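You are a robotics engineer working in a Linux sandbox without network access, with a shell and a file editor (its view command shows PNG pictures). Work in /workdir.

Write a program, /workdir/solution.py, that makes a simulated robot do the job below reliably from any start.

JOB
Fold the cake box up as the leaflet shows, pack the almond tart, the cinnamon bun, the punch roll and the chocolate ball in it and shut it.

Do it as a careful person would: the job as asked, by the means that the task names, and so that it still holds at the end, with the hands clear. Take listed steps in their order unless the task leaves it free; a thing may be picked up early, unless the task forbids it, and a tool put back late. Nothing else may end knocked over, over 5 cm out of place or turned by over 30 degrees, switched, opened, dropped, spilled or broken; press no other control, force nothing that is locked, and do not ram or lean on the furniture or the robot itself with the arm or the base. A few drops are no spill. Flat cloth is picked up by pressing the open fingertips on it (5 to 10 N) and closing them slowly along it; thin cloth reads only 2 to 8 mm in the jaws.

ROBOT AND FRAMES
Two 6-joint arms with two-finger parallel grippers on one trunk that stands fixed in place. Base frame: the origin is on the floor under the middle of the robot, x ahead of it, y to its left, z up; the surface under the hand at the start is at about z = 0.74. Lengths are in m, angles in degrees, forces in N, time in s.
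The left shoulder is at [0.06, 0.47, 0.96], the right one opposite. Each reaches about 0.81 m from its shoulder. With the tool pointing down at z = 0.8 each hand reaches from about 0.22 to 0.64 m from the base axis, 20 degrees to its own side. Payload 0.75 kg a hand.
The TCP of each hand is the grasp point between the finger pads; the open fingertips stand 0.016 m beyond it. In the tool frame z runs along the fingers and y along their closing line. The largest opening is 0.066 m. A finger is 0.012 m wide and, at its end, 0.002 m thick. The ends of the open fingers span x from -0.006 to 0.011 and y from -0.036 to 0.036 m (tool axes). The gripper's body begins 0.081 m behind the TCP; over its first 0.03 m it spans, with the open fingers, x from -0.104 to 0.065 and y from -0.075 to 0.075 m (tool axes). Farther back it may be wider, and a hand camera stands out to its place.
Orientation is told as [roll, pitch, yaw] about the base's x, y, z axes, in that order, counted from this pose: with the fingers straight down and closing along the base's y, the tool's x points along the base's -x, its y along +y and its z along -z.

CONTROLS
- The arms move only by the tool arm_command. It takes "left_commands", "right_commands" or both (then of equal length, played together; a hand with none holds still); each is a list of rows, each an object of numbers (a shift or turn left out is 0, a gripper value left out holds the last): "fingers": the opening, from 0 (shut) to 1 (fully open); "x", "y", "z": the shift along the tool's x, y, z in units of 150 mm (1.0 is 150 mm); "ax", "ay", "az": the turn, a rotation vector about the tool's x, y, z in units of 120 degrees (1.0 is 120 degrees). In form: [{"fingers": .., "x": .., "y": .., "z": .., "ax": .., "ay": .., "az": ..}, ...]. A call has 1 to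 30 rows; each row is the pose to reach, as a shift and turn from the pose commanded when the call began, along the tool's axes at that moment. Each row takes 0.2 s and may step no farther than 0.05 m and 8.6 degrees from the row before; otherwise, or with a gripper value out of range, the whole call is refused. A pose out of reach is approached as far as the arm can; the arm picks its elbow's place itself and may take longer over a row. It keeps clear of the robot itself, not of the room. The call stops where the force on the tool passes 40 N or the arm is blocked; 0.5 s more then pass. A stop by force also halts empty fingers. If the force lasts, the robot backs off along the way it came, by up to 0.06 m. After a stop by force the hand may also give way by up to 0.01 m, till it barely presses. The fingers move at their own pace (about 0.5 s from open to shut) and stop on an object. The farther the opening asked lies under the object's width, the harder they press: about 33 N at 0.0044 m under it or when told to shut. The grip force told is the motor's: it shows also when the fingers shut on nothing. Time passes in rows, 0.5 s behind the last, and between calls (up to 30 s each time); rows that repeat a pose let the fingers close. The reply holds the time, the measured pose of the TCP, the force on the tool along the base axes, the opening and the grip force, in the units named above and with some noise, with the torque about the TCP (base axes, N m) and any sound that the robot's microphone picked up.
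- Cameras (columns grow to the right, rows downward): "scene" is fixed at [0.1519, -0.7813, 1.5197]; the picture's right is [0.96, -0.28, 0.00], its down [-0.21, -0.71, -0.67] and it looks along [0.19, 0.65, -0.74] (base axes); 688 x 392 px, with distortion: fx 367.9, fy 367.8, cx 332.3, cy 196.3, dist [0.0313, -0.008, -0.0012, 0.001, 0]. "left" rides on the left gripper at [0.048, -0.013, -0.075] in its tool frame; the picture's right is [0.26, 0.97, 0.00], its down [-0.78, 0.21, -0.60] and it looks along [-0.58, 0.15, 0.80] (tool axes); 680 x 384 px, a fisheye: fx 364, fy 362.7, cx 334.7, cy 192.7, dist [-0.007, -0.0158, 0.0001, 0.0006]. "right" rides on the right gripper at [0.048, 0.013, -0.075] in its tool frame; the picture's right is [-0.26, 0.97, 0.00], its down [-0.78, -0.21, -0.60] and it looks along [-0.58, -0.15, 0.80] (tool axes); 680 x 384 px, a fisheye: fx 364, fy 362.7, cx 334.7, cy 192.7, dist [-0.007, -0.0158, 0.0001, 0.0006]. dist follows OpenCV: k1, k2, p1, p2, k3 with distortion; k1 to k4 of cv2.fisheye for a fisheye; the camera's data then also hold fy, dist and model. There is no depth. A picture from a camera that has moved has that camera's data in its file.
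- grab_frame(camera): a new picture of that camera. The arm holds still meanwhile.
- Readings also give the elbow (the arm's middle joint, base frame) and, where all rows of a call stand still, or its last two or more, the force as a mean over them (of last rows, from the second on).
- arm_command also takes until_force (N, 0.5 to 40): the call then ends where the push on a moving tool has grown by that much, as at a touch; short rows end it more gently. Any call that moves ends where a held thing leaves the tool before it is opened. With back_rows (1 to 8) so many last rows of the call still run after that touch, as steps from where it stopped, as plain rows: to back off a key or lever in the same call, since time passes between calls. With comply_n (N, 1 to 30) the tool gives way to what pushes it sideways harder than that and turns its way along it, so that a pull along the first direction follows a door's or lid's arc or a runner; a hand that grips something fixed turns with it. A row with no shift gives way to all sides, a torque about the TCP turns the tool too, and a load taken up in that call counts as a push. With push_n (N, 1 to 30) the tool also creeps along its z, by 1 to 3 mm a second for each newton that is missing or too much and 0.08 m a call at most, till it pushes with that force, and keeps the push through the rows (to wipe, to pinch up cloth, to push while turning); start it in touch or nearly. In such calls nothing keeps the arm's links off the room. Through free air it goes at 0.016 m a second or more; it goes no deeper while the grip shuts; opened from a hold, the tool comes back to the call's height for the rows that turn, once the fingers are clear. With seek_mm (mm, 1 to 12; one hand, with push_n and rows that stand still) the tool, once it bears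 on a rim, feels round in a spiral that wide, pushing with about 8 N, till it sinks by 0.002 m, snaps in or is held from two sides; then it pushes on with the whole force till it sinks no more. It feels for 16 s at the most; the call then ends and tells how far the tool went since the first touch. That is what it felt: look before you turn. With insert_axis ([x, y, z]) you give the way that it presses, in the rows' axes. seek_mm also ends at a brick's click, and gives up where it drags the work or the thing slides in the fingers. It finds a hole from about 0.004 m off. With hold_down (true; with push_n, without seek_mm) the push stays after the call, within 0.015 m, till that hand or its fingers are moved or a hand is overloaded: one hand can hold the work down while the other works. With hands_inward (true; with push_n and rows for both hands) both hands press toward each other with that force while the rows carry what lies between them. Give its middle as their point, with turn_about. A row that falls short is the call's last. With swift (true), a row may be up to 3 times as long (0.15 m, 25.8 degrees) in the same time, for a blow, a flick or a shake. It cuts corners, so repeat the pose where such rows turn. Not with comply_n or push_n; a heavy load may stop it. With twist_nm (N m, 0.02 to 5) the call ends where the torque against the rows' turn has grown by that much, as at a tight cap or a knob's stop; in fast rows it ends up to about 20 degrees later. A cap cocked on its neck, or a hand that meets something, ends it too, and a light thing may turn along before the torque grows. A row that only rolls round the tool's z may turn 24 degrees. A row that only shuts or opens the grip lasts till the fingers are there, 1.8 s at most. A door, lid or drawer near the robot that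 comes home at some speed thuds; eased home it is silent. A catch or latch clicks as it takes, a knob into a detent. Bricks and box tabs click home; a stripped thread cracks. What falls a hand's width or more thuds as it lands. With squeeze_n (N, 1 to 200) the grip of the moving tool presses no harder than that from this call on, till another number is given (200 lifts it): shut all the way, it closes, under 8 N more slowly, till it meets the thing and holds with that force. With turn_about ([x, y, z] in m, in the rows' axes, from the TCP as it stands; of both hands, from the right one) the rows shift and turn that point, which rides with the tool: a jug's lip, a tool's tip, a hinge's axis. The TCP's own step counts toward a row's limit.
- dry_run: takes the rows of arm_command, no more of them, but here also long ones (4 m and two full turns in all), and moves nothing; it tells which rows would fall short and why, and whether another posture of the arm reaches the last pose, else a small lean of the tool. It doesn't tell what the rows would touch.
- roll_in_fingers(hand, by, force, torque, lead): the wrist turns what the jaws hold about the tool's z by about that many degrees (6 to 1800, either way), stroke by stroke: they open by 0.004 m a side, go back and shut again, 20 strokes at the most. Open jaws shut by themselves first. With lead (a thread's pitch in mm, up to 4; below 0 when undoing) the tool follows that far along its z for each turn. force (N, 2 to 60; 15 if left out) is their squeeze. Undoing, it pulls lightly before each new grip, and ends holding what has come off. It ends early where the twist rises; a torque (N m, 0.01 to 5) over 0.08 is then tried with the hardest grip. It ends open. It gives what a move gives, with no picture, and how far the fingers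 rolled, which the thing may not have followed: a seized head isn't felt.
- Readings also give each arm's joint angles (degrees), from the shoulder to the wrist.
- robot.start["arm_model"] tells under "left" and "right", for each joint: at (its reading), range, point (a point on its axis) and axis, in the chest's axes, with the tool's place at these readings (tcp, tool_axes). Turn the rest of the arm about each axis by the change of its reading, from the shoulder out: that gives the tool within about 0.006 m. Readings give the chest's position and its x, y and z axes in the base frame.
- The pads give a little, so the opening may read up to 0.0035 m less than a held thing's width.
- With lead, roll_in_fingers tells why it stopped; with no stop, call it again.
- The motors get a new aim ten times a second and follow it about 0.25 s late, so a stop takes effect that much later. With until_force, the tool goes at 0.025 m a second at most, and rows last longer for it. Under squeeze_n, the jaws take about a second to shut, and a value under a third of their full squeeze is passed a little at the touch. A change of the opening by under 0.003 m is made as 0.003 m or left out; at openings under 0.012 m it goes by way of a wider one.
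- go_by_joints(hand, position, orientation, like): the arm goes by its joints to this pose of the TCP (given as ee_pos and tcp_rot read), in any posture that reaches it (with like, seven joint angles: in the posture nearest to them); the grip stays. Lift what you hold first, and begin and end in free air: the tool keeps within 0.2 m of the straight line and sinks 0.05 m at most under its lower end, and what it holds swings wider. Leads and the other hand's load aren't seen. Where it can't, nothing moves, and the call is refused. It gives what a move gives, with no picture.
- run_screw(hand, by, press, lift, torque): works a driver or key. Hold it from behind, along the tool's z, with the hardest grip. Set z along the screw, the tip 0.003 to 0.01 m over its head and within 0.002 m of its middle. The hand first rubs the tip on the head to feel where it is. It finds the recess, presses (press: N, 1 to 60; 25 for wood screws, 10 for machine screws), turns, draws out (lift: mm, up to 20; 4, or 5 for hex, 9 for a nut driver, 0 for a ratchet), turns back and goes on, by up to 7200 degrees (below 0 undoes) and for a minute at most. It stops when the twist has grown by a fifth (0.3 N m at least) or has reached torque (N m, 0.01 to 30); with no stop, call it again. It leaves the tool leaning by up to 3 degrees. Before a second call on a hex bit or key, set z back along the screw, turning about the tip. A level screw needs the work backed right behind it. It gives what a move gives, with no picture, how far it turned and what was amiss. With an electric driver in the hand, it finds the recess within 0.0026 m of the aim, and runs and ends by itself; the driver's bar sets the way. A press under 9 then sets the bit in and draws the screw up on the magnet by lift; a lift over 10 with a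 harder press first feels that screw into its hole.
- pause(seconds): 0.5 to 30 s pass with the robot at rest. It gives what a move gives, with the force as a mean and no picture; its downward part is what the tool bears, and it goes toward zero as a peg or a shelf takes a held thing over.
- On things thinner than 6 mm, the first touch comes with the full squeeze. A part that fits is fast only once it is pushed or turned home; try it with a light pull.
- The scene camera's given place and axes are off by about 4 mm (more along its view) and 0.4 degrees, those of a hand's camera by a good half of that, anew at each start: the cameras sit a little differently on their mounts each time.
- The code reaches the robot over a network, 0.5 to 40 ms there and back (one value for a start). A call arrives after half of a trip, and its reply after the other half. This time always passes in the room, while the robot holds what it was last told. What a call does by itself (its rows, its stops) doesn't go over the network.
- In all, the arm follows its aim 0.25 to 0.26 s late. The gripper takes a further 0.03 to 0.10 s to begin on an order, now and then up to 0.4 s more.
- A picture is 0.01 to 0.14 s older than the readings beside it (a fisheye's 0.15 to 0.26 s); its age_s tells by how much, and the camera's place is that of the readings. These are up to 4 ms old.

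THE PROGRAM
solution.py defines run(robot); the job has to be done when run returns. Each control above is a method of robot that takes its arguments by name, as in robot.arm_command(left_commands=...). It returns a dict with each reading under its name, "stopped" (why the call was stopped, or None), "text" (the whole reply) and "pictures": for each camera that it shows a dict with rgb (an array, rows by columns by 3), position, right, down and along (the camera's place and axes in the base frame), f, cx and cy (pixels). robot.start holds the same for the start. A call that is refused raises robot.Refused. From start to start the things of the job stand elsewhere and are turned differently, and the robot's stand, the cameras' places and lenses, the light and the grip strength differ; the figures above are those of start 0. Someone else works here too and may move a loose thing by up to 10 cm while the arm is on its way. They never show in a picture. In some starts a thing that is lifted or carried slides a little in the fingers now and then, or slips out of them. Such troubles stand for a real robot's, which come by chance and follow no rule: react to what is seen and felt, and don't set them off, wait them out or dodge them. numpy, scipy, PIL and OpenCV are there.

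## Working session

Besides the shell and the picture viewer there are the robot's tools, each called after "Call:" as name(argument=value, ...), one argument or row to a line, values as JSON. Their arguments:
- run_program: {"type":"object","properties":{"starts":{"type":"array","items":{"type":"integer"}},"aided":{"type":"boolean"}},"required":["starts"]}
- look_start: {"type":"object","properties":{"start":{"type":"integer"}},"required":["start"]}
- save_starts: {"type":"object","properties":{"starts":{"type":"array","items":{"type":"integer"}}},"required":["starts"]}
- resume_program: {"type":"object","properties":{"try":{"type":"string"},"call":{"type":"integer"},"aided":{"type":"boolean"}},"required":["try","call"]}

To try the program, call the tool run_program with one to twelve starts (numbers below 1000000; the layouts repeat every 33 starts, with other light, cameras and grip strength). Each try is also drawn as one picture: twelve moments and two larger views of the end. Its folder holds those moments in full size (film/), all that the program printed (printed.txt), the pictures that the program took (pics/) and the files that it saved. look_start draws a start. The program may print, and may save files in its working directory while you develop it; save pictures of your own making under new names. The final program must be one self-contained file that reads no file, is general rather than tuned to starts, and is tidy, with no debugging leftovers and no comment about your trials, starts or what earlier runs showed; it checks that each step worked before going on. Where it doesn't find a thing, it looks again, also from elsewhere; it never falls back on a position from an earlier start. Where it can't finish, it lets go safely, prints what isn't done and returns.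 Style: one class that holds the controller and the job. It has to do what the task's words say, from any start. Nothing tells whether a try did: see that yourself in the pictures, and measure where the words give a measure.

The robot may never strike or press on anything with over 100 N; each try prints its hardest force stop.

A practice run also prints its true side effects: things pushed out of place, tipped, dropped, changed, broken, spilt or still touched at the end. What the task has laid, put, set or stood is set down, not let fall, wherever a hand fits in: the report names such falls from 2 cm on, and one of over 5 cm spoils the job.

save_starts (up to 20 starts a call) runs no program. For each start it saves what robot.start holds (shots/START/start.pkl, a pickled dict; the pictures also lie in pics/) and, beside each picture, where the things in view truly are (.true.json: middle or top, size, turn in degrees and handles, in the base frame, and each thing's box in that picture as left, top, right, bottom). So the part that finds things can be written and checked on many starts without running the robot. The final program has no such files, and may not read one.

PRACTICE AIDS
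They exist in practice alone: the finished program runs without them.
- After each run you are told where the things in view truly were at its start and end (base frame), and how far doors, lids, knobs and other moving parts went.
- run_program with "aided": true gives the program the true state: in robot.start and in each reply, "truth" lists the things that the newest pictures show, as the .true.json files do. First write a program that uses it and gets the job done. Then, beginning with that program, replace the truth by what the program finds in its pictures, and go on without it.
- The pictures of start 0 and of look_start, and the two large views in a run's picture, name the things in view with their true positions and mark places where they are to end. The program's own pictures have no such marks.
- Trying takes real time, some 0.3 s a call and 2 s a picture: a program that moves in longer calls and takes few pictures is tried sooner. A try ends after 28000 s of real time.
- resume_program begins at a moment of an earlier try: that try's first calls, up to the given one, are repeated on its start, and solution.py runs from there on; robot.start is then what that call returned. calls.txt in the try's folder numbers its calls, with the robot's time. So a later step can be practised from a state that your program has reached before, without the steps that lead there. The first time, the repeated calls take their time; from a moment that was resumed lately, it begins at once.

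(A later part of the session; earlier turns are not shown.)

```bash
cd /workdir && wc -l core.py job.py dev.py && cat core.py
```

```text
  640 core.py
  956 job.py
   73 dev.py
 1669 total
import re
from contextlib import suppress

import cv2
import numpy as np
from scipy.ndimage import map_coordinates
from scipy.spatial.transform import Rotation

# Lengths are in millimetres and angles in degrees, except in calls to the robot.
TABLE = 740.0
HANDS = ('left', 'right')
SIDE = {'right': 1, 'left': -1}
DOWN = np.diag([-1.0, 1.0, -1.0])
EX, EY, EZ = np.eye(3)
SHOULDER = {hand: np.array([60.0, -470.0 * s, 960.0]) for hand, s in SIDE.items()}

# The arm: upper arm (forward, up), forearm, wrist to TCP.
UPPER, FORE, HAND = np.array([59.6, 0.0, 300.0]), 300.0, 199.7
TIP = np.array([3.7, 0.0, 16.0])
# Silhouette lines of the finger nearer to the hand camera and of the farther one.
FINGER_LINES = np.array([
    [[[9, 4.4, 14], [14, 18.1, -14]], [[7, -0.2, 16], [1.5, -0.25, 16]], [[-1.45, 0, 14], [-3.95, 0, -14]]],
    [[[9, 5.6, 14], [14, 20.5, -14]], [[7, -0.25, 16], [1.5, -0.25, 16]], [[-1.15, 0, 14], [-7.0, 0, -14]]]])


class Trouble(Exception):
    """A step could not be done."""


class Stopped(Trouble):
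    """A move was cut short."""


def mirrored(half):
    return half + [(-x, y) for x, y in half[::-1]]


def blank():
    """The panels of the box: name -> (parent, point on the crease, crease axis, outline), lying flat.

    The origin is the middle of the floor; y runs towards the lid and x towards the right side.
    """
    panels = {
        'floor': (None, (0, 0), (1, 0), mirrored([(83.5, -87.1), (83.5, 87.1)])),
        'front': ('floor', (0, -87.1), (-1, 0), mirrored([(84.3, -139.2), (84.3, -87.1)])),
        'top': ('front', (0, -139.2), (-1, 0), mirrored([(81.3, -143.9), (82.5, -139.2)])),
        'inner': ('top', (0, -143.9), (-1, 0), mirrored(
            [(29.5, -194.5), (30.5, -196.2), (62, -196.2), (63, -194.5), (78.5, -194.5), (81.3, -143.9)])),
        'back': ('floor', (0, 87.1), (1, 0), mirrored([(83, 87.1), (83, 139.3)])),
        'lid': ('back', (0, 139.3), (1, 0), mirrored([(80.3, 139.3), (80.3, 307)])),
        'flap': ('lid', (0, 307), (1, 0), mirrored([(75, 307), (64, 352.4)])),
    }
    for s, tag in ((1, '+'), (-1, '-')):
        for name, parent, point, axis, outline in (
                ('side', 'floor', (83.5, 0), (0, -s), [(83.5, -84.7), (135.6, -84.7), (135.6, 84.7), (83.5, 84.7)]),
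                ('ear', 'side' + tag, (110, -84.7), (-1, 0),
                 [(86, -144.4), (124.5, -144.4), (134.5, -126), (134.5, -84.7), (86, -84.7)]),
                ('heel', 'side' + tag, (110, 84.7), (1, 0),
                 [(86.3, 84.7), (134.5, 84.7), (134.5, 122.5), (124.3, 142), (86.3, 142)]),
                ('wing', 'lid', (80.3, 222), (0, -s),
                 [(80.3, 143.8), (88, 146.5), (96, 152), (110.3, 168), (124.3, 192), (124.3, 284.6), (80.3, 302)])):
            panels[name + tag] = (parent, (s * point[0], point[1]), axis, [(s * x, y) for x, y in outline][::s])
    return panels


PANELS = blank()
NAMES = list(PANELS)
MAP_CORNER, MAP_SHAPE, MAP_STEP = np.array([200.0, -100.0]), (45, 58), 10.0
SLOTS = [[(s * 28, -84), (s * 28, -80.3), (s * 64.5, -80.3), (s * 64.5, -84)][::s] for s in (1, -1)]

# Layout of the estimated state: for each arm its joint offsets, base shift and camera mount;
# the scene camera's mount; the box's place (x, y, yaw) and its creases; the error of one picture.
ARM = {'left': 0, 'right': 15}
SCENE, BOX, SHOT, SIZE = 30, 36, 53, 59
CREASE = {name: BOX + 2 + i for i, name in enumerate(NAMES) if i}


def turn(axis, angle=None):
    """Rotation matrix about a unit axis, or of a rotation vector."""
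    axis = np.asarray(axis, float)
    return cv2.Rodrigues(np.radians(axis if angle is None else axis * angle))[0]


def turn_vector(R):
    return Rotation.from_matrix(R).as_rotvec(degrees=True)


def unit(v):
    v = np.asarray(v, float)
    return v / (np.linalg.norm(v, axis=-1, keepdims=True) + 1e-12)


def wrap(angle):
    return (angle + 180) % 360 - 180


def chain(hand, q):
    """TCP, tool axes and the (point, axis) of each joint at joint angles q."""
    s = SIDE[hand]
    shoulder = SHOULDER[hand]
    A = turn(EZ, s * q[0])
    elbow = shoulder + A @ turn(EY, q[1]) @ UPPER
    F = A @ turn(EY, q[1] + q[2])
    wrist = elbow + FORE * F[:, 2]
    G = F @ turn(EZ, s * q[3])
    R = G @ turn(EY, q[4]) @ turn(EZ, s * q[5])
    joints = [(shoulder, s * EZ), (shoulder, A[:, 1]), (elbow, A[:, 1]),
              (wrist, s * F[:, 2]), (wrist, G[:, 1]), (wrist, s * R[:, 2])]
    return wrist + HAND * R[:, 2], R, joints


def solve(hand, p, R, like=None):
    """Joint angles of a tool pose, in the wrist posture nearest to `like`; None out of reach."""
    s = SIDE[hand]
    w = p - HAND * R[:, 2] - SHOULDER[hand]
    d, upper = np.linalg.norm(w), np.linalg.norm(UPPER)
    if not 60 < d < upper + FORE:
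        return None
    heading, slope = np.degrees([np.arctan2(w[1], w[0]), np.arctan2(np.hypot(w[0], w[1]), w[2])])
    lift = slope - np.degrees(np.arccos((upper ** 2 + d * d - FORE ** 2) / (2 * upper * d))
                              + np.arctan2(UPPER[0], UPPER[2]))
    fore = slope + np.degrees(np.arccos((FORE ** 2 + d * d - upper ** 2) / (2 * FORE * d)))
    M = (turn(EZ, heading) @ turn(EY, fore)).T @ R
    bend, roll = np.degrees([np.arccos(np.clip(M[2, 2], -1, 1)), np.arctan2(M[1, 2], M[0, 2])])
    if like is not None and abs(wrap(s * roll - like[3])) > 90:
        bend, roll = -bend, wrap(roll + 180)
    N = (turn(EZ, roll) @ turn(EY, bend)).T @ M
    return np.array([s * heading, lift, fore - lift, s * roll, bend, s * np.degrees(np.arctan2(N[1, 0], N[0, 0]))])


def servo_error(hand, q, press=0.0):
    """How far each joint sags past its command while the tool presses down, and how far friction holds it back."""
    p, R, joints = chain(hand, q)
    shoulder, elbow, wrist = joints[0][0], joints[2][0], joints[3][0]
    weights = [(shoulder + 0.65 * (elbow - shoulder), 8.8, 1), (elbow + 0.6 * (wrist - elbow), 8.3, 2),
               (wrist + R @ [-8, 0, 90], 7.4, 5), (p + R @ TIP, -press, 5)]
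    load = np.array([sum(w * (a[1] * (c[0] - o[0]) - a[0] * (c[1] - o[1])) for c, w, k in weights if k >= j) / 1000
                     for j, (o, a) in enumerate(joints)])
    return load * [0, 0.152, 0.145, 0.85, 0.8, 0], np.array([0.24, 0.3 + 0.055 * abs(load[1]), 0.46, 0.15, 0.1, 0.38])


def project(lens, position, axes, points):
    """Pixels of points for a camera at `position` whose `axes` are its right, down and along."""
    x, y, z = np.moveaxis((points - position) @ axes, -1, 0)
    k = lens['dist']
    if lens['model'] == 'fisheye':
        r = np.hypot(x, y) + 1e-9
        t = np.arctan2(r, z)
        scale = t * np.polyval([k[3], k[2], k[1], k[0], 1], t * t) / r
        u, v, unseen = x * scale, y * scale, t > 1.35
    else:
        x, y = x / np.maximum(z, 1), y / np.maximum(z, 1)
        r = x * x + y * y
        scale = np.polyval([k[4], k[1], k[0], 1], r)
        u = x * scale + 2 * k[2] * x * y + k[3] * (r + 2 * x * x)
        v = y * scale + 2 * k[3] * x * y + k[2] * (r + 2 * y * y)
        unseen = r > 2.5
    pixels = np.stack([u * lens['f'] + lens['cx'], v * lens['fy'] + lens['cy']], -1)
    pixels[unseen] = -1000
    return pixels


def panel_frames(x):
    """For each panel the rotation and shift that take its flat coordinates to the base frame."""
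    frames = {'floor': (turn(EZ, x[BOX + 2]), np.array([x[BOX], x[BOX + 1], TABLE + 1]))}
    for name in NAMES[1:]:
        parent, point, axis, _ = PANELS[name]
        R, t = frames[parent]
        folded = R @ turn([*axis, 0], x[CREASE[name]])
        frames[name] = folded, t + (R - folded) @ [*point, 0]
    return frames


def inside(outline, points):
    a = np.asarray(outline, float)
    b = np.roll(a, -1, 0)
    x, y = points[:, :1], points[:, 1:2]
    spans = (a[:, 1] > y) != (b[:, 1] > y)
    return (spans & (x < a[:, 0] + (y - a[:, 1]) * (b[:, 0] - a[:, 0]) / (b[:, 1] - a[:, 1] + 1e-9))).sum(1) % 2 == 1


def first_hit(frames, origin, points):
    """Distance along the rays from origin through the points to the nearest card, and that panel's index."""
    rays = unit(points - origin)
    depth, which = np.full(len(rays), np.inf), np.full(len(rays), -1)
    for i, name in enumerate(NAMES):
        R, t = frames[name]
        o, d = (origin - t) @ R, rays @ R
        s = -o[2] / np.where(abs(d[:, 2]) < 1e-9, 1e-9, d[:, 2])
        at = o[:2] + s[:, None] * d[:, :2]
        hit = (s > 0) & (s < depth) & inside(PANELS[name][3], at)
        if not i:
            hit &= ~inside(SLOTS[0], at) & ~inside(SLOTS[1], at)
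        depth[hit], which[hit] = s[hit], i
    return depth, which


def edge_samples(step=5.0):
    """Points along all panel edges: panel index, flat place, direction and inward normal."""
    index, place, along = [], [], []
    for i, outline in list(enumerate(p[3] for p in PANELS.values())) + [(0, s) for s in SLOTS]:
        corners = np.array(outline, float)
        for a, b in zip(corners, np.roll(corners, -1, 0)):
            length = np.linalg.norm(b - a)
            count = int((length - 3) / step)
            for k in range(count):
                index.append(i)
                place.append([*(a + unit(b - a) * (1.5 + (length - 3) * (k + 0.5) / count)), 0])
                along.append([*unit(b - a), 0])
    return np.array(index), np.array(place), np.array(along), np.cross(EZ, along)


EDGE_PANEL, EDGE_PLACE, EDGE_ALONG, EDGE_INWARD = edge_samples()


def ramp(values, low, high):
    return np.clip((values - low) / (high - low), 0, 1).astype(np.float32)


def filled(image, size):
    """The image with all hollows narrower than `size` filled up."""
    return cv2.morphologyEx(np.float32(image), cv2.MORPH_CLOSE, np.ones((size, size)))


def pastry_looks(name, u, v):
    """The height of a pastry's outline, and (colour, weight, region) of what is seen at places (u, v) around it."""
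    r, oval, side = np.hypot(u, v), np.hypot(u / 27.5, v / 19.5), abs(v) < 10
    return {
        'almond tart': (21, [('crust', 1.4, abs(oval - 1) < 0.06), ('crust', -1.8, oval < 0.8), ('dark', -2, oval < 0.8),
                             ('green', -2, oval < 0.8), ('orange', -1, oval < 0.8)]),
        'cinnamon bun': (17, [('swirled', 0.7, r < 25), ('orange', 0.35, r < 25), ('orange', -1, abs(r - 34) < 4)]),
        'punch roll': (17, [('green', 0.8, side & (abs(u) < 19)), ('dark', 0.2, side & (abs(abs(u) - 27) < 5)),
                            ('green', -1, (abs(abs(v) - 19) < 4) & (abs(u) < 25))]),
        'chocolate ball': (12, [('speckled', 1.1, r < 16), ('speckled', -1, abs(r - 28) < 4), ('orange', -0.6, r < 16)]),
    }[name]


class Core:
    def __init__(self, robot):
        self.robot = robot
        self.reading = robot.start
        self.x = np.zeros(SIZE)
        arm = [1, 0.7, 0.7, 3, 3, 4, 6, 6, 4, 0.9, 0.9, 3.4, 0.25, 0.25, 0.25]
        self.P = np.diag(np.square(arm * 2 + [4, 4, 10, 0.5, 0.5, 0.5] + [15, 15, 3] + [0.01] * 14 + [1] * 6))
        self.goal = {hand: self.joints(hand) for hand in HANDS}
        self.aim = {hand: q - servo_error(hand, q)[0] for hand, q in self.goal.items()}
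        self.way = {hand: np.zeros(6) for hand in HANDS}
        self.press = {hand: 0.0 for hand in HANDS}
        self.gap = {hand: 66.0 for hand in HANDS}
        self.merit = self.clicks = 0
        self.places = {}
        self.bare = np.zeros(MAP_SHAPE, np.float32)
        self.calls = 0  # DEV

    # ---- where the hands and cameras truly are

    def joints(self, hand):
        r = self.reading
        R = Rotation.from_euler('xyz', r[hand + '_tcp_rot'], degrees=True).as_matrix() @ DOWN
        told = np.delete(r[hand + '_joint angles'], 2)
        q = solve(hand, 1000 * np.array(r[hand + '_ee_pos']), R, told)
        return told if q is None or abs(q - told).max() > 0.5 else q

    def tool(self, hand, q=None, x=None):
        x = (self.x if x is None else x)[ARM[hand]:]
        p, R, _ = chain(hand, (self.joints(hand) if q is None else q) + x[:6])
        return p + x[6:9], R

    def joints_for(self, hand, p, R, like=None):
        x = self.x[ARM[hand]:]
        q = solve(hand, p - x[6:9], R, like)
        return None if q is None else q - x[:6]

    def opening(self, hand):
        return 1000 * self.reading[hand + '_opening']

    @staticmethod
    def mount(hand, x):
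        """Place and axes of a hand's camera in its tool frame."""
        s, x = SIDE[hand], x[ARM[hand]:]
        axes = np.array([[-0.2560 * s, -0.7757, -0.5768], [0.9667, -0.2054 * s, -0.1527 * s], [0, -0.5967, 0.8025]])
        return np.array([48, 12.45 * s, -74.6]) + axes @ x[9:12], axes @ turn(x[12:15])

    def camera(self, shot, x=None):
        x = self.x if x is None else x
        if shot['name'] == 'scene':
            axes = np.c_[shot['right'], shot['down'], shot['along']]
            return 1000 * np.array(shot['position']) + axes @ x[SCENE:SCENE + 3], axes @ turn(x[SCENE + 3:SCENE + 6])
        p, R = self.tool(shot['name'], shot['joints'], x)
        place, axes = self.mount(shot['name'], x)
        return p + R @ place + x[SHOT:SHOT + 3], turn(x[SHOT + 3:SHOT + 6]) @ R @ axes

    def call(self, control, **arguments):
        self.calls += 1  # DEV
        try:
            reply = getattr(self.robot, control)(**arguments)
        except self.robot.Refused as refusal:
            self.log('REFUSED', control, refusal)  # DEV
            raise Stopped(str(refusal)) from refusal
        if 'time' in reply:
            self.reading = reply
        self.clicks += ''.join(re.findall('heard:.*', reply['text'])).count('click')
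        self.reply = reply if control != 'dry_run' else self.reply  # DEV
        return reply

    def photo(self, name):
        if name != 'scene':
            self.call('pause', seconds=0.5)
        shot = dict(self.call('grab_frame', camera=name)['pictures'][name], name=name)
        if name != 'scene':
            shot['joints'], shot['opening'] = self.joints(name), self.opening(name)
        self.x[SHOT:] = 0
        self.P[SHOT:], self.P[:, SHOT:] = 0, 0
        self.P[SHOT:, SHOT:] = np.diag(np.square([0.5] * 3 + [0.12] * 3))
        return shot

    # ---- fitting the model to pictures

    def fit(self, shot, find_edges, rounds=7, free=None):
        """Updates the state from the edges in one picture; returns the share of the expected edges that agree.

        find_edges(x) gives a function from a state to pixels, the edges' normals there, and a search along those.
        """
        x, P = self.x.copy(), self.P.copy()
        information = np.linalg.inv(self.P)
        for k in range(rounds):
            spread = P + self.P * 0.3 ** k
            pixels, normal, search = find_edges(x)
            if len(normal) < 8:
                self.merit = -np.inf
                return 0.0
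            here = pixels(x)
            J = np.zeros((len(here), SIZE))
            for i in free or self.free(shot):
                J[:, i] = ((pixels(x + 0.01 * np.eye(SIZE)[i]) - here) * normal).sum(1) / 0.01
< truncated lines 341-405 >
...] - rgb[..., 2]) / 120, rgb[..., 2] / 120
        light, bright = np.log(rgb.mean(2) + 8), rgb.max(2)
        dark = cv2.erode((bright < 0.27 * np.percentile(bright, 90)).astype(np.float32), np.ones((3, 3)))
        dark = cv2.dilate(dark, np.ones((7, 7)))
        height, width_ = bright.shape

        def find_edges(x, panels=NAMES):
            frames = panel_frames(x)
            eye, axes = self.camera(shot, x)
            R = np.array([frames[n][0] for n in NAMES])[EDGE_PANEL]
            shift = np.array([frames[n][1] for n in NAMES])[EDGE_PANEL]
            points = np.einsum('nij,nj->ni', R, EDGE_PLACE) + shift
            along, inward = np.einsum('nij,nj->ni', R, EDGE_ALONG), np.einsum('nij,nj->ni', R, EDGE_INWARD)
            ray, distance = unit(points - eye), np.linalg.norm(points - eye, axis=1)
            across = unit(np.cross(ray, along))
            facing = (across * inward).sum(1)
            across *= np.sign(facing)[:, None]
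            # The silhouette is the edge of whichever face of the card lies farther out.
            place = EDGE_PLACE - 0.8 * np.sign((across * R[:, :, 2]).sum(1))[:, None] * EZ
            gap = across * (distance * 1.6 / shot['f'])[:, None]
            depth_in, own = first_hit(frames, eye, points + gap)
            depth_out, behind = first_hit(frames, eye, points - gap)
            far_out = first_hit(frames, eye, points - 2.2 * gap)[1]
            uv = project(shot, eye, axes, points)
            seen = (own == EDGE_PANEL) & (abs(facing) > 0.1) & (uv > 3).all(1) & (uv < [width_ - 4, height - 4]).all(1)
            outline = (behind < 0) & (far_out < 0)
            # In front of flat card an upright panel shows as darker.
            level = np.array([abs(frames[n][0][2, 2]) for n in NAMES])
            overlap = (behind >= 0) & (far_out == behind) & (depth_out > distance + 8) & (level[behind] > level[EDGE_PANEL] + 0.4)
            use = seen & (outline | overlap) & np.isin(EDGE_PANEL, [NAMES.index(n) for n in panels])
            panel, place, outline = EDGE_PANEL[use], place[use], outline[use]
            normal = unit(project(shot, eye, axes, points[use] + 0.1 * along[use]) - uv[use]) @ [[0, -1], [1, 0]]
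            normal *= np.sign(((project(shot, eye, axes, (points + gap)[use]) - uv[use]) * normal).sum(1))[:, None]

            def pixels(state):
                moved = panel_frames(state)
                turned = np.array([moved[n][0] for n in NAMES])[panel]
                at = np.einsum('nij,nj->ni', turned, place) + np.array([moved[n][1] for n in NAMES])[panel]
                return project(shot, *self.camera(shot, state), at)

            def search(here, width):
                def rise(image):
                    values = self.profiles(image, here, normal)[1]
                    return values[:, 6:] - values[:, :-6]
                steps, hidden = self.profiles(dark, here, normal, outside=1.0)
                score = np.where(outline[:, None], np.minimum(rise(brown), -rise(blue)), -rise(light))
                score[(hidden[:, 6:] > 0) | (hidden[:, :-6] > 0)] = 0
                clear = hidden[:, abs(steps) < 3].max(1, initial=0) == 0
                return *self.best_step(steps[3:-3], score, width, 0.08), clear * np.where(outline, 1, 0.4)
            return pixels, normal, search
        return find_edges

    def fit_box(self, shot):
        return self.fit(shot, self.box_edges(shot))

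    def from_above(self, shot, corner, shape, step, height=0.0):
        """The picture as it falls on a level plane, in rows along x and columns along y; black where unseen."""
        grid = np.moveaxis(np.indices(shape), 0, -1) * step + corner
        uv = project(shot, *self.camera(shot), np.dstack([grid, np.full(shape, TABLE + height)])).astype(np.float32)
        return cv2.remap(shot['rgb'], uv[..., 0], uv[..., 1], cv2.INTER_LINEAR).astype(np.float32)

    def spot_box(self, shot, reach, yaws):
        """Searches a picture for the box as it is folded; returns its (x, y, yaw) and the share of its area that speaks for it."""
        x, eye, step, half = self.x.copy(), self.camera(shot)[0], 6.0, 75
        corner, size = x[BOX:BOX + 2] - reach - half * step, int(2 * reach / step) + 2 * half + 1
        view = self.from_above(shot, corner, (size, size), step)
        light, brown = view.mean(2), np.log((view[..., 0] + 4) / (view[..., 2] + 4))
        bright = np.percentile(light[light > 0], 95) if light.any() else 1.0
        brown -= np.percentile(brown[light >= min(0.7 * bright, light.max())], 20)
        card = (np.clip((brown - 0.22) / 0.12, -1, 1) * ((light > 0.4 * bright) & (brown < 0.75))).astype(np.float32)
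        found = []
        for x[BOX + 2] in yaws:
            shape = np.zeros((2 * half + 1,) * 2, np.uint8)
            for name, (R, t) in panel_frames(x).items():
                rays = np.array(PANELS[name][3]) @ R[:, :2].T + t - eye
                shadow = eye[:2] + rays[:, :2] * (TABLE - eye[2]) / np.minimum(rays[:, 2:], -20) - x[BOX:BOX + 2]
                cv2.fillPoly(shape, [np.int32((shadow[:, ::-1] / step + half) * 16)], 1, shift=4)
            pattern = 2 * shape.astype(np.float32) - cv2.dilate(shape, np.ones((11, 11)))
            _, score, _, (column, row) = cv2.minMaxLoc(cv2.matchTemplate(card, pattern, cv2.TM_CCORR))
            found.append((np.r_[corner + (np.array([row, column]) + half) * step, x[BOX + 2]], score / abs(pattern).sum()))
        return max(found, key=lambda fit: fit[1])

    def colours(self, shot, corner, shape, step, height):
        """Maps of how well each place on a level plane shows each colour, measured against the pale table."""
        rgb = shot['rgb'][::4, ::4].reshape(-1, 3) + 4.0
        rgb = rgb[rgb.mean(1) > 0.65 * np.percentile(rgb.mean(1), 95)]
        brown = rgb[:, 0] / rgb[:, 2]
        white = np.median(rgb[brown <= np.percentile(brown, 50)], 0)
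        view = (self.from_above(shot, corner, shape, step, height) + 4) / white
        red, brown, light = np.log(view[..., 0] / view[..., 1]), np.log(view[..., 0] / view[..., 2]), view.max(2)
        shade = light / np.maximum(filled(light, 31), 0.3)
        low, high = -filled(-shade, 5), filled(shade, 5)
        orange = ramp(brown + filled(-brown, 41), 0.3, 0.55) * ramp(brown, 0.7, 0.95) * ramp(red, 0.2, 0.3) * ramp(light, 0.12, 0.25)
        return {'orange': filled(orange, 3), 'swirled': filled(orange * ramp(cv2.blur(high - low, (5, 5)), 0.03, 0.08), 3),
                'crust': ramp(red - cv2.erode(np.float32(red), np.ones((5, 5))), 0.08, 0.2) * ramp(light, 0.2, 0.35),
                'green': ramp(red, -0.1, -0.22) * ramp(light, 0.12, 0.25),
                'speckled': ramp((high - low) / (low + 0.1), 0.25, 0.6) * ramp(low, 0.55, 0.4),
                'dark': ramp(shade, 0.5, 0.35), 'bare': ramp(brown, 0.75, 0.6) * ramp(light, 0.4, 0.55)}

    def spot_pastry(self, shot, name, middle, reach):
        """Searches a picture for a pastry around a place; returns its (x, y, yaw) and a score of up to 1."""
        step, half = 1.5, 28
        grid = (np.indices((2 * half + 1,) * 2) - half) * step
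        corner, size = middle[:2] - reach - half * step, int(2 * reach / step) + 2 * half + 1
        colours = self.colours(shot, corner, (size, size), step, pastry_looks(name, 0, 0)[0])
        yaws, scores = np.arange(0, 180, 180 if name in ('cinnamon bun', 'chocolate ball') else 12), []
        for yaw in yaws:
            regions = pastry_looks(name, *np.tensordot(turn(EZ, -yaw)[:2, :2], grid, 1))[1]
            score = sum(weight * cv2.matchTemplate(colours[colour], np.float32(region / region.sum()), cv2.TM_CCORR)
                        for colour, weight, region in regions)
            scores.append(cv2.GaussianBlur(score, (0, 0), 0.8))
        scores = np.array(scores)
        best = np.unravel_index(scores.argmax(), scores.shape)
        places = np.moveaxis(np.indices(scores.shape[1:]), 0, -1)
        weights = np.maximum(scores - scores[best] + 0.1, 0) * (abs(places - best[1:]).max(2) < 6)
        centre = (weights.sum(0)[..., None] * places).sum((0, 1)) / weights.sum()
        yaw = np.angle(weights.sum((1, 2)) @ np.exp(2j * np.radians(yaws)), deg=True) / 2
        return np.r_[corner + (centre + half) * step, yaw], float(scores[best])

    def loosen(self, shift=0.0, yaw=0.0):
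        standing = [(i, 1.5) for i in CREASE.values() if abs(self.x[i]) > 8 and self.P[i, i] < 9]
        for i, sigma in [(BOX, shift), (BOX + 1, shift), (BOX + 2, yaw)] + standing:
            self.P[i, i] += sigma ** 2

    def expect(self, name, angle, sigma):
        i = CREASE[name]
        self.x[i] = angle
        self.P[i], self.P[:, i] = 0, 0
        self.P[i, i] = sigma ** 2

    # ---- moving

    def jump(self, hand, q):
        """Goes by the joints to these angles, which also fixes the pose commanded."""
        way = np.sign(q - self.joints(hand))
        sag, friction = servo_error(hand, q)
        aim = q - sag + friction * way
        p, R, _ = chain(hand, aim)
        position, orientation = np.round(p / 1000, 5), Rotation.from_matrix(R @ DOWN).as_euler('xyz', degrees=True)
        self.call('go_by_joints', hand=hand, position=position.tolist(), orientation=orientation.tolist(),
                  like=np.insert(q, 2, 0).tolist())
        self.aim[hand], self.way[hand], self.goal[hand] = aim, way, q

    def row(self, hand, aim, opening=None):
        """A row of a command that takes a hand to these joint angles and this opening."""
        (p0, R0, _), (p, R, _) = chain(hand, self.aim[hand]), chain(hand, aim)
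        values = [*((p - p0) @ R0 / 150).tolist(), *(turn_vector(R0.T @ R) / 120).tolist()]
        if opening is not None:
            values.append(float(np.clip(opening / 66, 0, 1)))
        return dict(zip(('x', 'y', 'z', 'ax', 'ay', 'az', 'fingers'), values))

    def reaches(self, hand, p, R):
        """Whether a hand can take a pose with some room to spare."""
        q = self.joints_for(hand, p - 4 * EX, R)
        if q is None or abs(q[5]) > 165 or np.linalg.norm(p - HAND * R[:, 2] - SHOULDER[hand]) > 585:
            return False
        with suppress(Stopped):
            return 'no clear posture' not in self.call('dry_run', **{hand + '_commands': [self.row(hand, q)]})['text']

    def send(self, plans, again=2, **options):
        """Plays rows of (joint aims, opening in mm or None) for one or both hands."""
        steps = {hand: [] for hand in plans}
        for hand, plan in plans.items():
            last = self.aim[hand]
            for aim, opening in plan:
                (p0, R0, _), (p, R, _) = chain(hand, last), chain(hand, aim)
                parts = int(max(np.linalg.norm(p - p0) / 46, np.linalg.norm(turn_vector(R0.T @ R)) / 8.2)) + 1
                steps[hand] += [(last + (aim - last) * (k + 1) / parts, opening) for k in range(parts)]
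                last = aim
        count = max(map(len, steps.values()))
        for first in range(0, count, 30):
            commands = {}
            for hand, plan in steps.items():
                rows = [plan[min(k, len(plan) - 1)] for k in range(first, min(first + 30, count))]
                commands[hand + '_commands'] = [self.row(hand, *row) for row in rows]
                self.aim[hand] = rows[-1][0]
            reply = self.call('arm_command', **commands, **options)
            stopped = reply['stopped'] or ''.join(re.findall('out of reach.*', reply['text']))
            if not stopped:
                continue
            self.note('STOP ' + stopped[:150], hand)  # DEV
            for hand in plans:
                q = self.joints(hand)
                self.aim[hand] = q - servo_error(hand, q)[0]
            # When card slips in the jaws or they let go of it, the robot drops its command: it is given again.
            row = re.search(r'row (\d+)', stopped)
            if row and again and ('left the tool' in stopped or 'short by 0.0 m' in stopped):
                done = first + int(row.group(1)) - 1
                rest = {hand: plan[min(done, len(plan) - 1):] for hand, plan in steps.items()}
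                return self.send(rest, again - 1, **options)
            for hand in plans:
                self.goal[hand] = self.joints(hand)
                self.way[hand], self.press[hand], self.gap[hand] = np.zeros(6), 0.0, self.opening(hand)
            raise Stopped(stopped)

    def plan(self, hand, poses, speed=25.0, spin=6.5, press=0.0, jaws=66.0, steady=False):
        """Rows that take the tool through (TCP, axes, opening) poses, making up for sag and friction."""
        q, rows = self.goal[hand], []
        p0, R0 = self.tool(hand, q)
        way, before, told, pressed = self.way[hand], self.gap[hand], self.gap[hand], self.press[hand]
        for p, R, opening in poses:
            twist = turn_vector(R @ R0.T)
            opening = before if opening is None else opening
            count = int(np.ceil(max(1, np.linalg.norm(p - p0) / speed, np.linalg.norm(twist) / spin,
                                    abs(press - pressed) / 6, abs(opening - before) / jaws)))
            end = self.joints_for(hand, p, R, q)
            if steady and end is not None:
                count = max(count, int(abs(wrap(end - q)).max() / 4) + 1)
            for t in np.arange(1, count + 1) / count:
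                new = self.joints_for(hand, p0 + t * (p - p0), turn(twist * t) @ R0, q)
                if new is None:
                    raise Trouble('a place is out of reach')
                way = np.where((abs(new - q) > 0.02) & (not steady), np.sign(new - q), way)
                q = new
                sag, friction = servo_error(hand, q, pressed + t * (press - pressed))
                # The jaws take no step under 3 mm.
                gap = before + t * (opening - before)
                if min(abs(gap - told), abs(gap - opening)) > 3.05 or t == 1:
                    told = gap
                rows.append((q - sag + friction * way, told))
            p0, R0, before, pressed = p, R, opening, press
        self.goal[hand], self.way[hand], self.press[hand], self.gap[hand] = q, way, press, before
        return rows

    def move(self, hand, poses, speed=25.0, spin=6.5, press=0.0, jaws=66.0, steady=False, wait=0, **options):
        rows = self.plan(hand, poses, speed, spin, press, jaws, steady)
        self.send({hand: rows + rows[-1:] * wait}, **options)

    def trim(self, hand, tolerance=0.7, tries=4):
        """Nudges the joints until the tool has come to its goal."""
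        goal = self.goal[hand]
        friction = servo_error(hand, goal)[1]
        for _ in range(tries):
            error = goal - self.joints(hand)
            off = abs(error) * [9, 9, 6, 3.5, 3.5, 1] > 0.6 * tolerance
            if not off.any():
                break
            way = np.where(off, np.sign(error), self.way[hand])
            aim = self.aim[hand] + off * error + 0.8 * friction * (way - self.way[hand])
            self.way[hand] = way
            self.send({hand: [(aim, None)] * 2})
```

```bash
cd /workdir && sed -n 338,408p core.py
```

```text
            step = np.zeros(SIZE)
            for scale in (1, 0.5, 0.25, 0.25):
                noise = np.hypot(0.7, scale * sigma)
                weight = found / (1 + ((offset - J @ step) / noise) ** 2) / (4 * noise ** 2)
                P = np.linalg.inv(information + J.T @ (J * weight[:, None]))
                step = P @ (J.T @ (weight * offset) - information @ (x - self.x))
            x = x + step
        self.x, self.P = x, (P + P.T) / 2
        self.debug = here, normal, offset, found  # DEV
        agrees = found & (abs(offset - J @ step) < 1.5)
        self.merit = expected @ np.where(agrees, 2, -2)
        return float(expected @ agrees / max(expected.sum(), 20))

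    def free(self, shot):
        own = range(SCENE, BOX) if shot['name'] == 'scene' else \
            [*range(ARM[shot['name']], ARM[shot['name']] + 15), *range(SHOT, SIZE)]
        return [*own, *(i for i in range(BOX, SHOT) if self.P[i, i] > 0.001)]

    @staticmethod
    def profiles(image, pixels, normal, reach=48, outside=0.0):
        steps = np.arange(-reach, reach + 0.1, 0.5)
        at = pixels[:, None] + normal[:, None] * steps[:, None]
        return steps, map_coordinates(image, [at[..., 1], at[..., 0]], order=1, cval=outside)

    @staticmethod
    def best_step(steps, score, width, least):
        """The strongest peak of each row of scores within the width, preferring near ones."""
        peak = (score[:, 1:-1] >= score[:, :-2]) & (score[:, 1:-1] > score[:, 2:]) & (score[:, :-2] > 0) & (score[:, 2:] > 0)
        near = np.clip(1 - 0.5 * (steps[1:-1] / width[:, None]) ** 2, 0, 1) * (abs(steps[1:-1]) <= width[:, None])
        rated = np.where(peak & (score[:, 1:-1] > least), np.minimum(score[:, 1:-1], 6 * least) * near + 0.01 * score[:, 1:-1] * (near > 0), 0)
        k, i = rated.argmax(1) + 1, np.arange(len(score))
        a, b, c = score[i, k - 1], score[i, k], score[i, k + 1]
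        return steps[k] + np.clip(0.25 * (a - c) / np.minimum(a - 2 * b + c, -1e-9), -0.5, 0.5), rated.max(1) > 0

    def fit_fingers(self, shot):
        hand = shot['name']
        points, along, core = [], [], []
        for s, lines in zip((SIDE[hand], -SIDE[hand]), FINGER_LINES):
            pad = np.array([0, s * shot['opening'] / 2, 0])
            for a, b in lines * [1, s, 1]:
                for t in np.linspace(0, 1, 10 if abs(a[2] - b[2]) else 5):
                    points.append(pad + a + t * (b - a))
                    along.append(unit(b - a))
                    core.append(pad + [4, 0.5 * s, 0])
        points, along, core = np.array(points), np.array(along), np.array(core)
        grey = cv2.GaussianBlur(shot['rgb'].astype(np.float32).mean(2), (0, 0), 0.7)

        def find_edges(x):
            def pixels(state, at=points):
                return project(shot, *self.mount(hand, state), at)
            normal = unit(pixels(x, points + 0.1 * along) - pixels(x)) @ [[0, -1], [1, 0]]
            normal *= -np.sign(((pixels(x, core) - pixels(x)) * normal).sum(1))[:, None]

            def search(here, width):
                steps, values = self.profiles(grey, here, normal)
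                rise = (values[:, 4:] - values[:, :-4]) * (values[:, :-4] < 0.6 * values[:, 4:])
                return *self.best_step(steps[2:-2], rise, width, 20), np.ones(len(here))
            return pixels, normal, search
        return self.fit(shot, find_edges)

    def box_edges(self, shot):
        rgb = cv2.GaussianBlur(shot['rgb'].astype(np.float32), (0, 0), 0.8)
        brown, blue = (0.73 * rgb[..., 0] - rgb[..., 2]) / 120, rgb[..., 2] / 120
        light, bright = np.log(rgb.mean(2) + 8), rgb.max(2)
        dark = cv2.erode((bright < 0.27 * np.percentile(bright, 90)).astype(np.float32), np.ones((3, 3)))
        dark = cv2.dilate(dark, np.ones((7, 7)))
        height, width_ = bright.shape

        def find_edges(x, panels=NAMES):
            frames = panel_frames(x)
            eye, axes = self.camera(shot, x)
```

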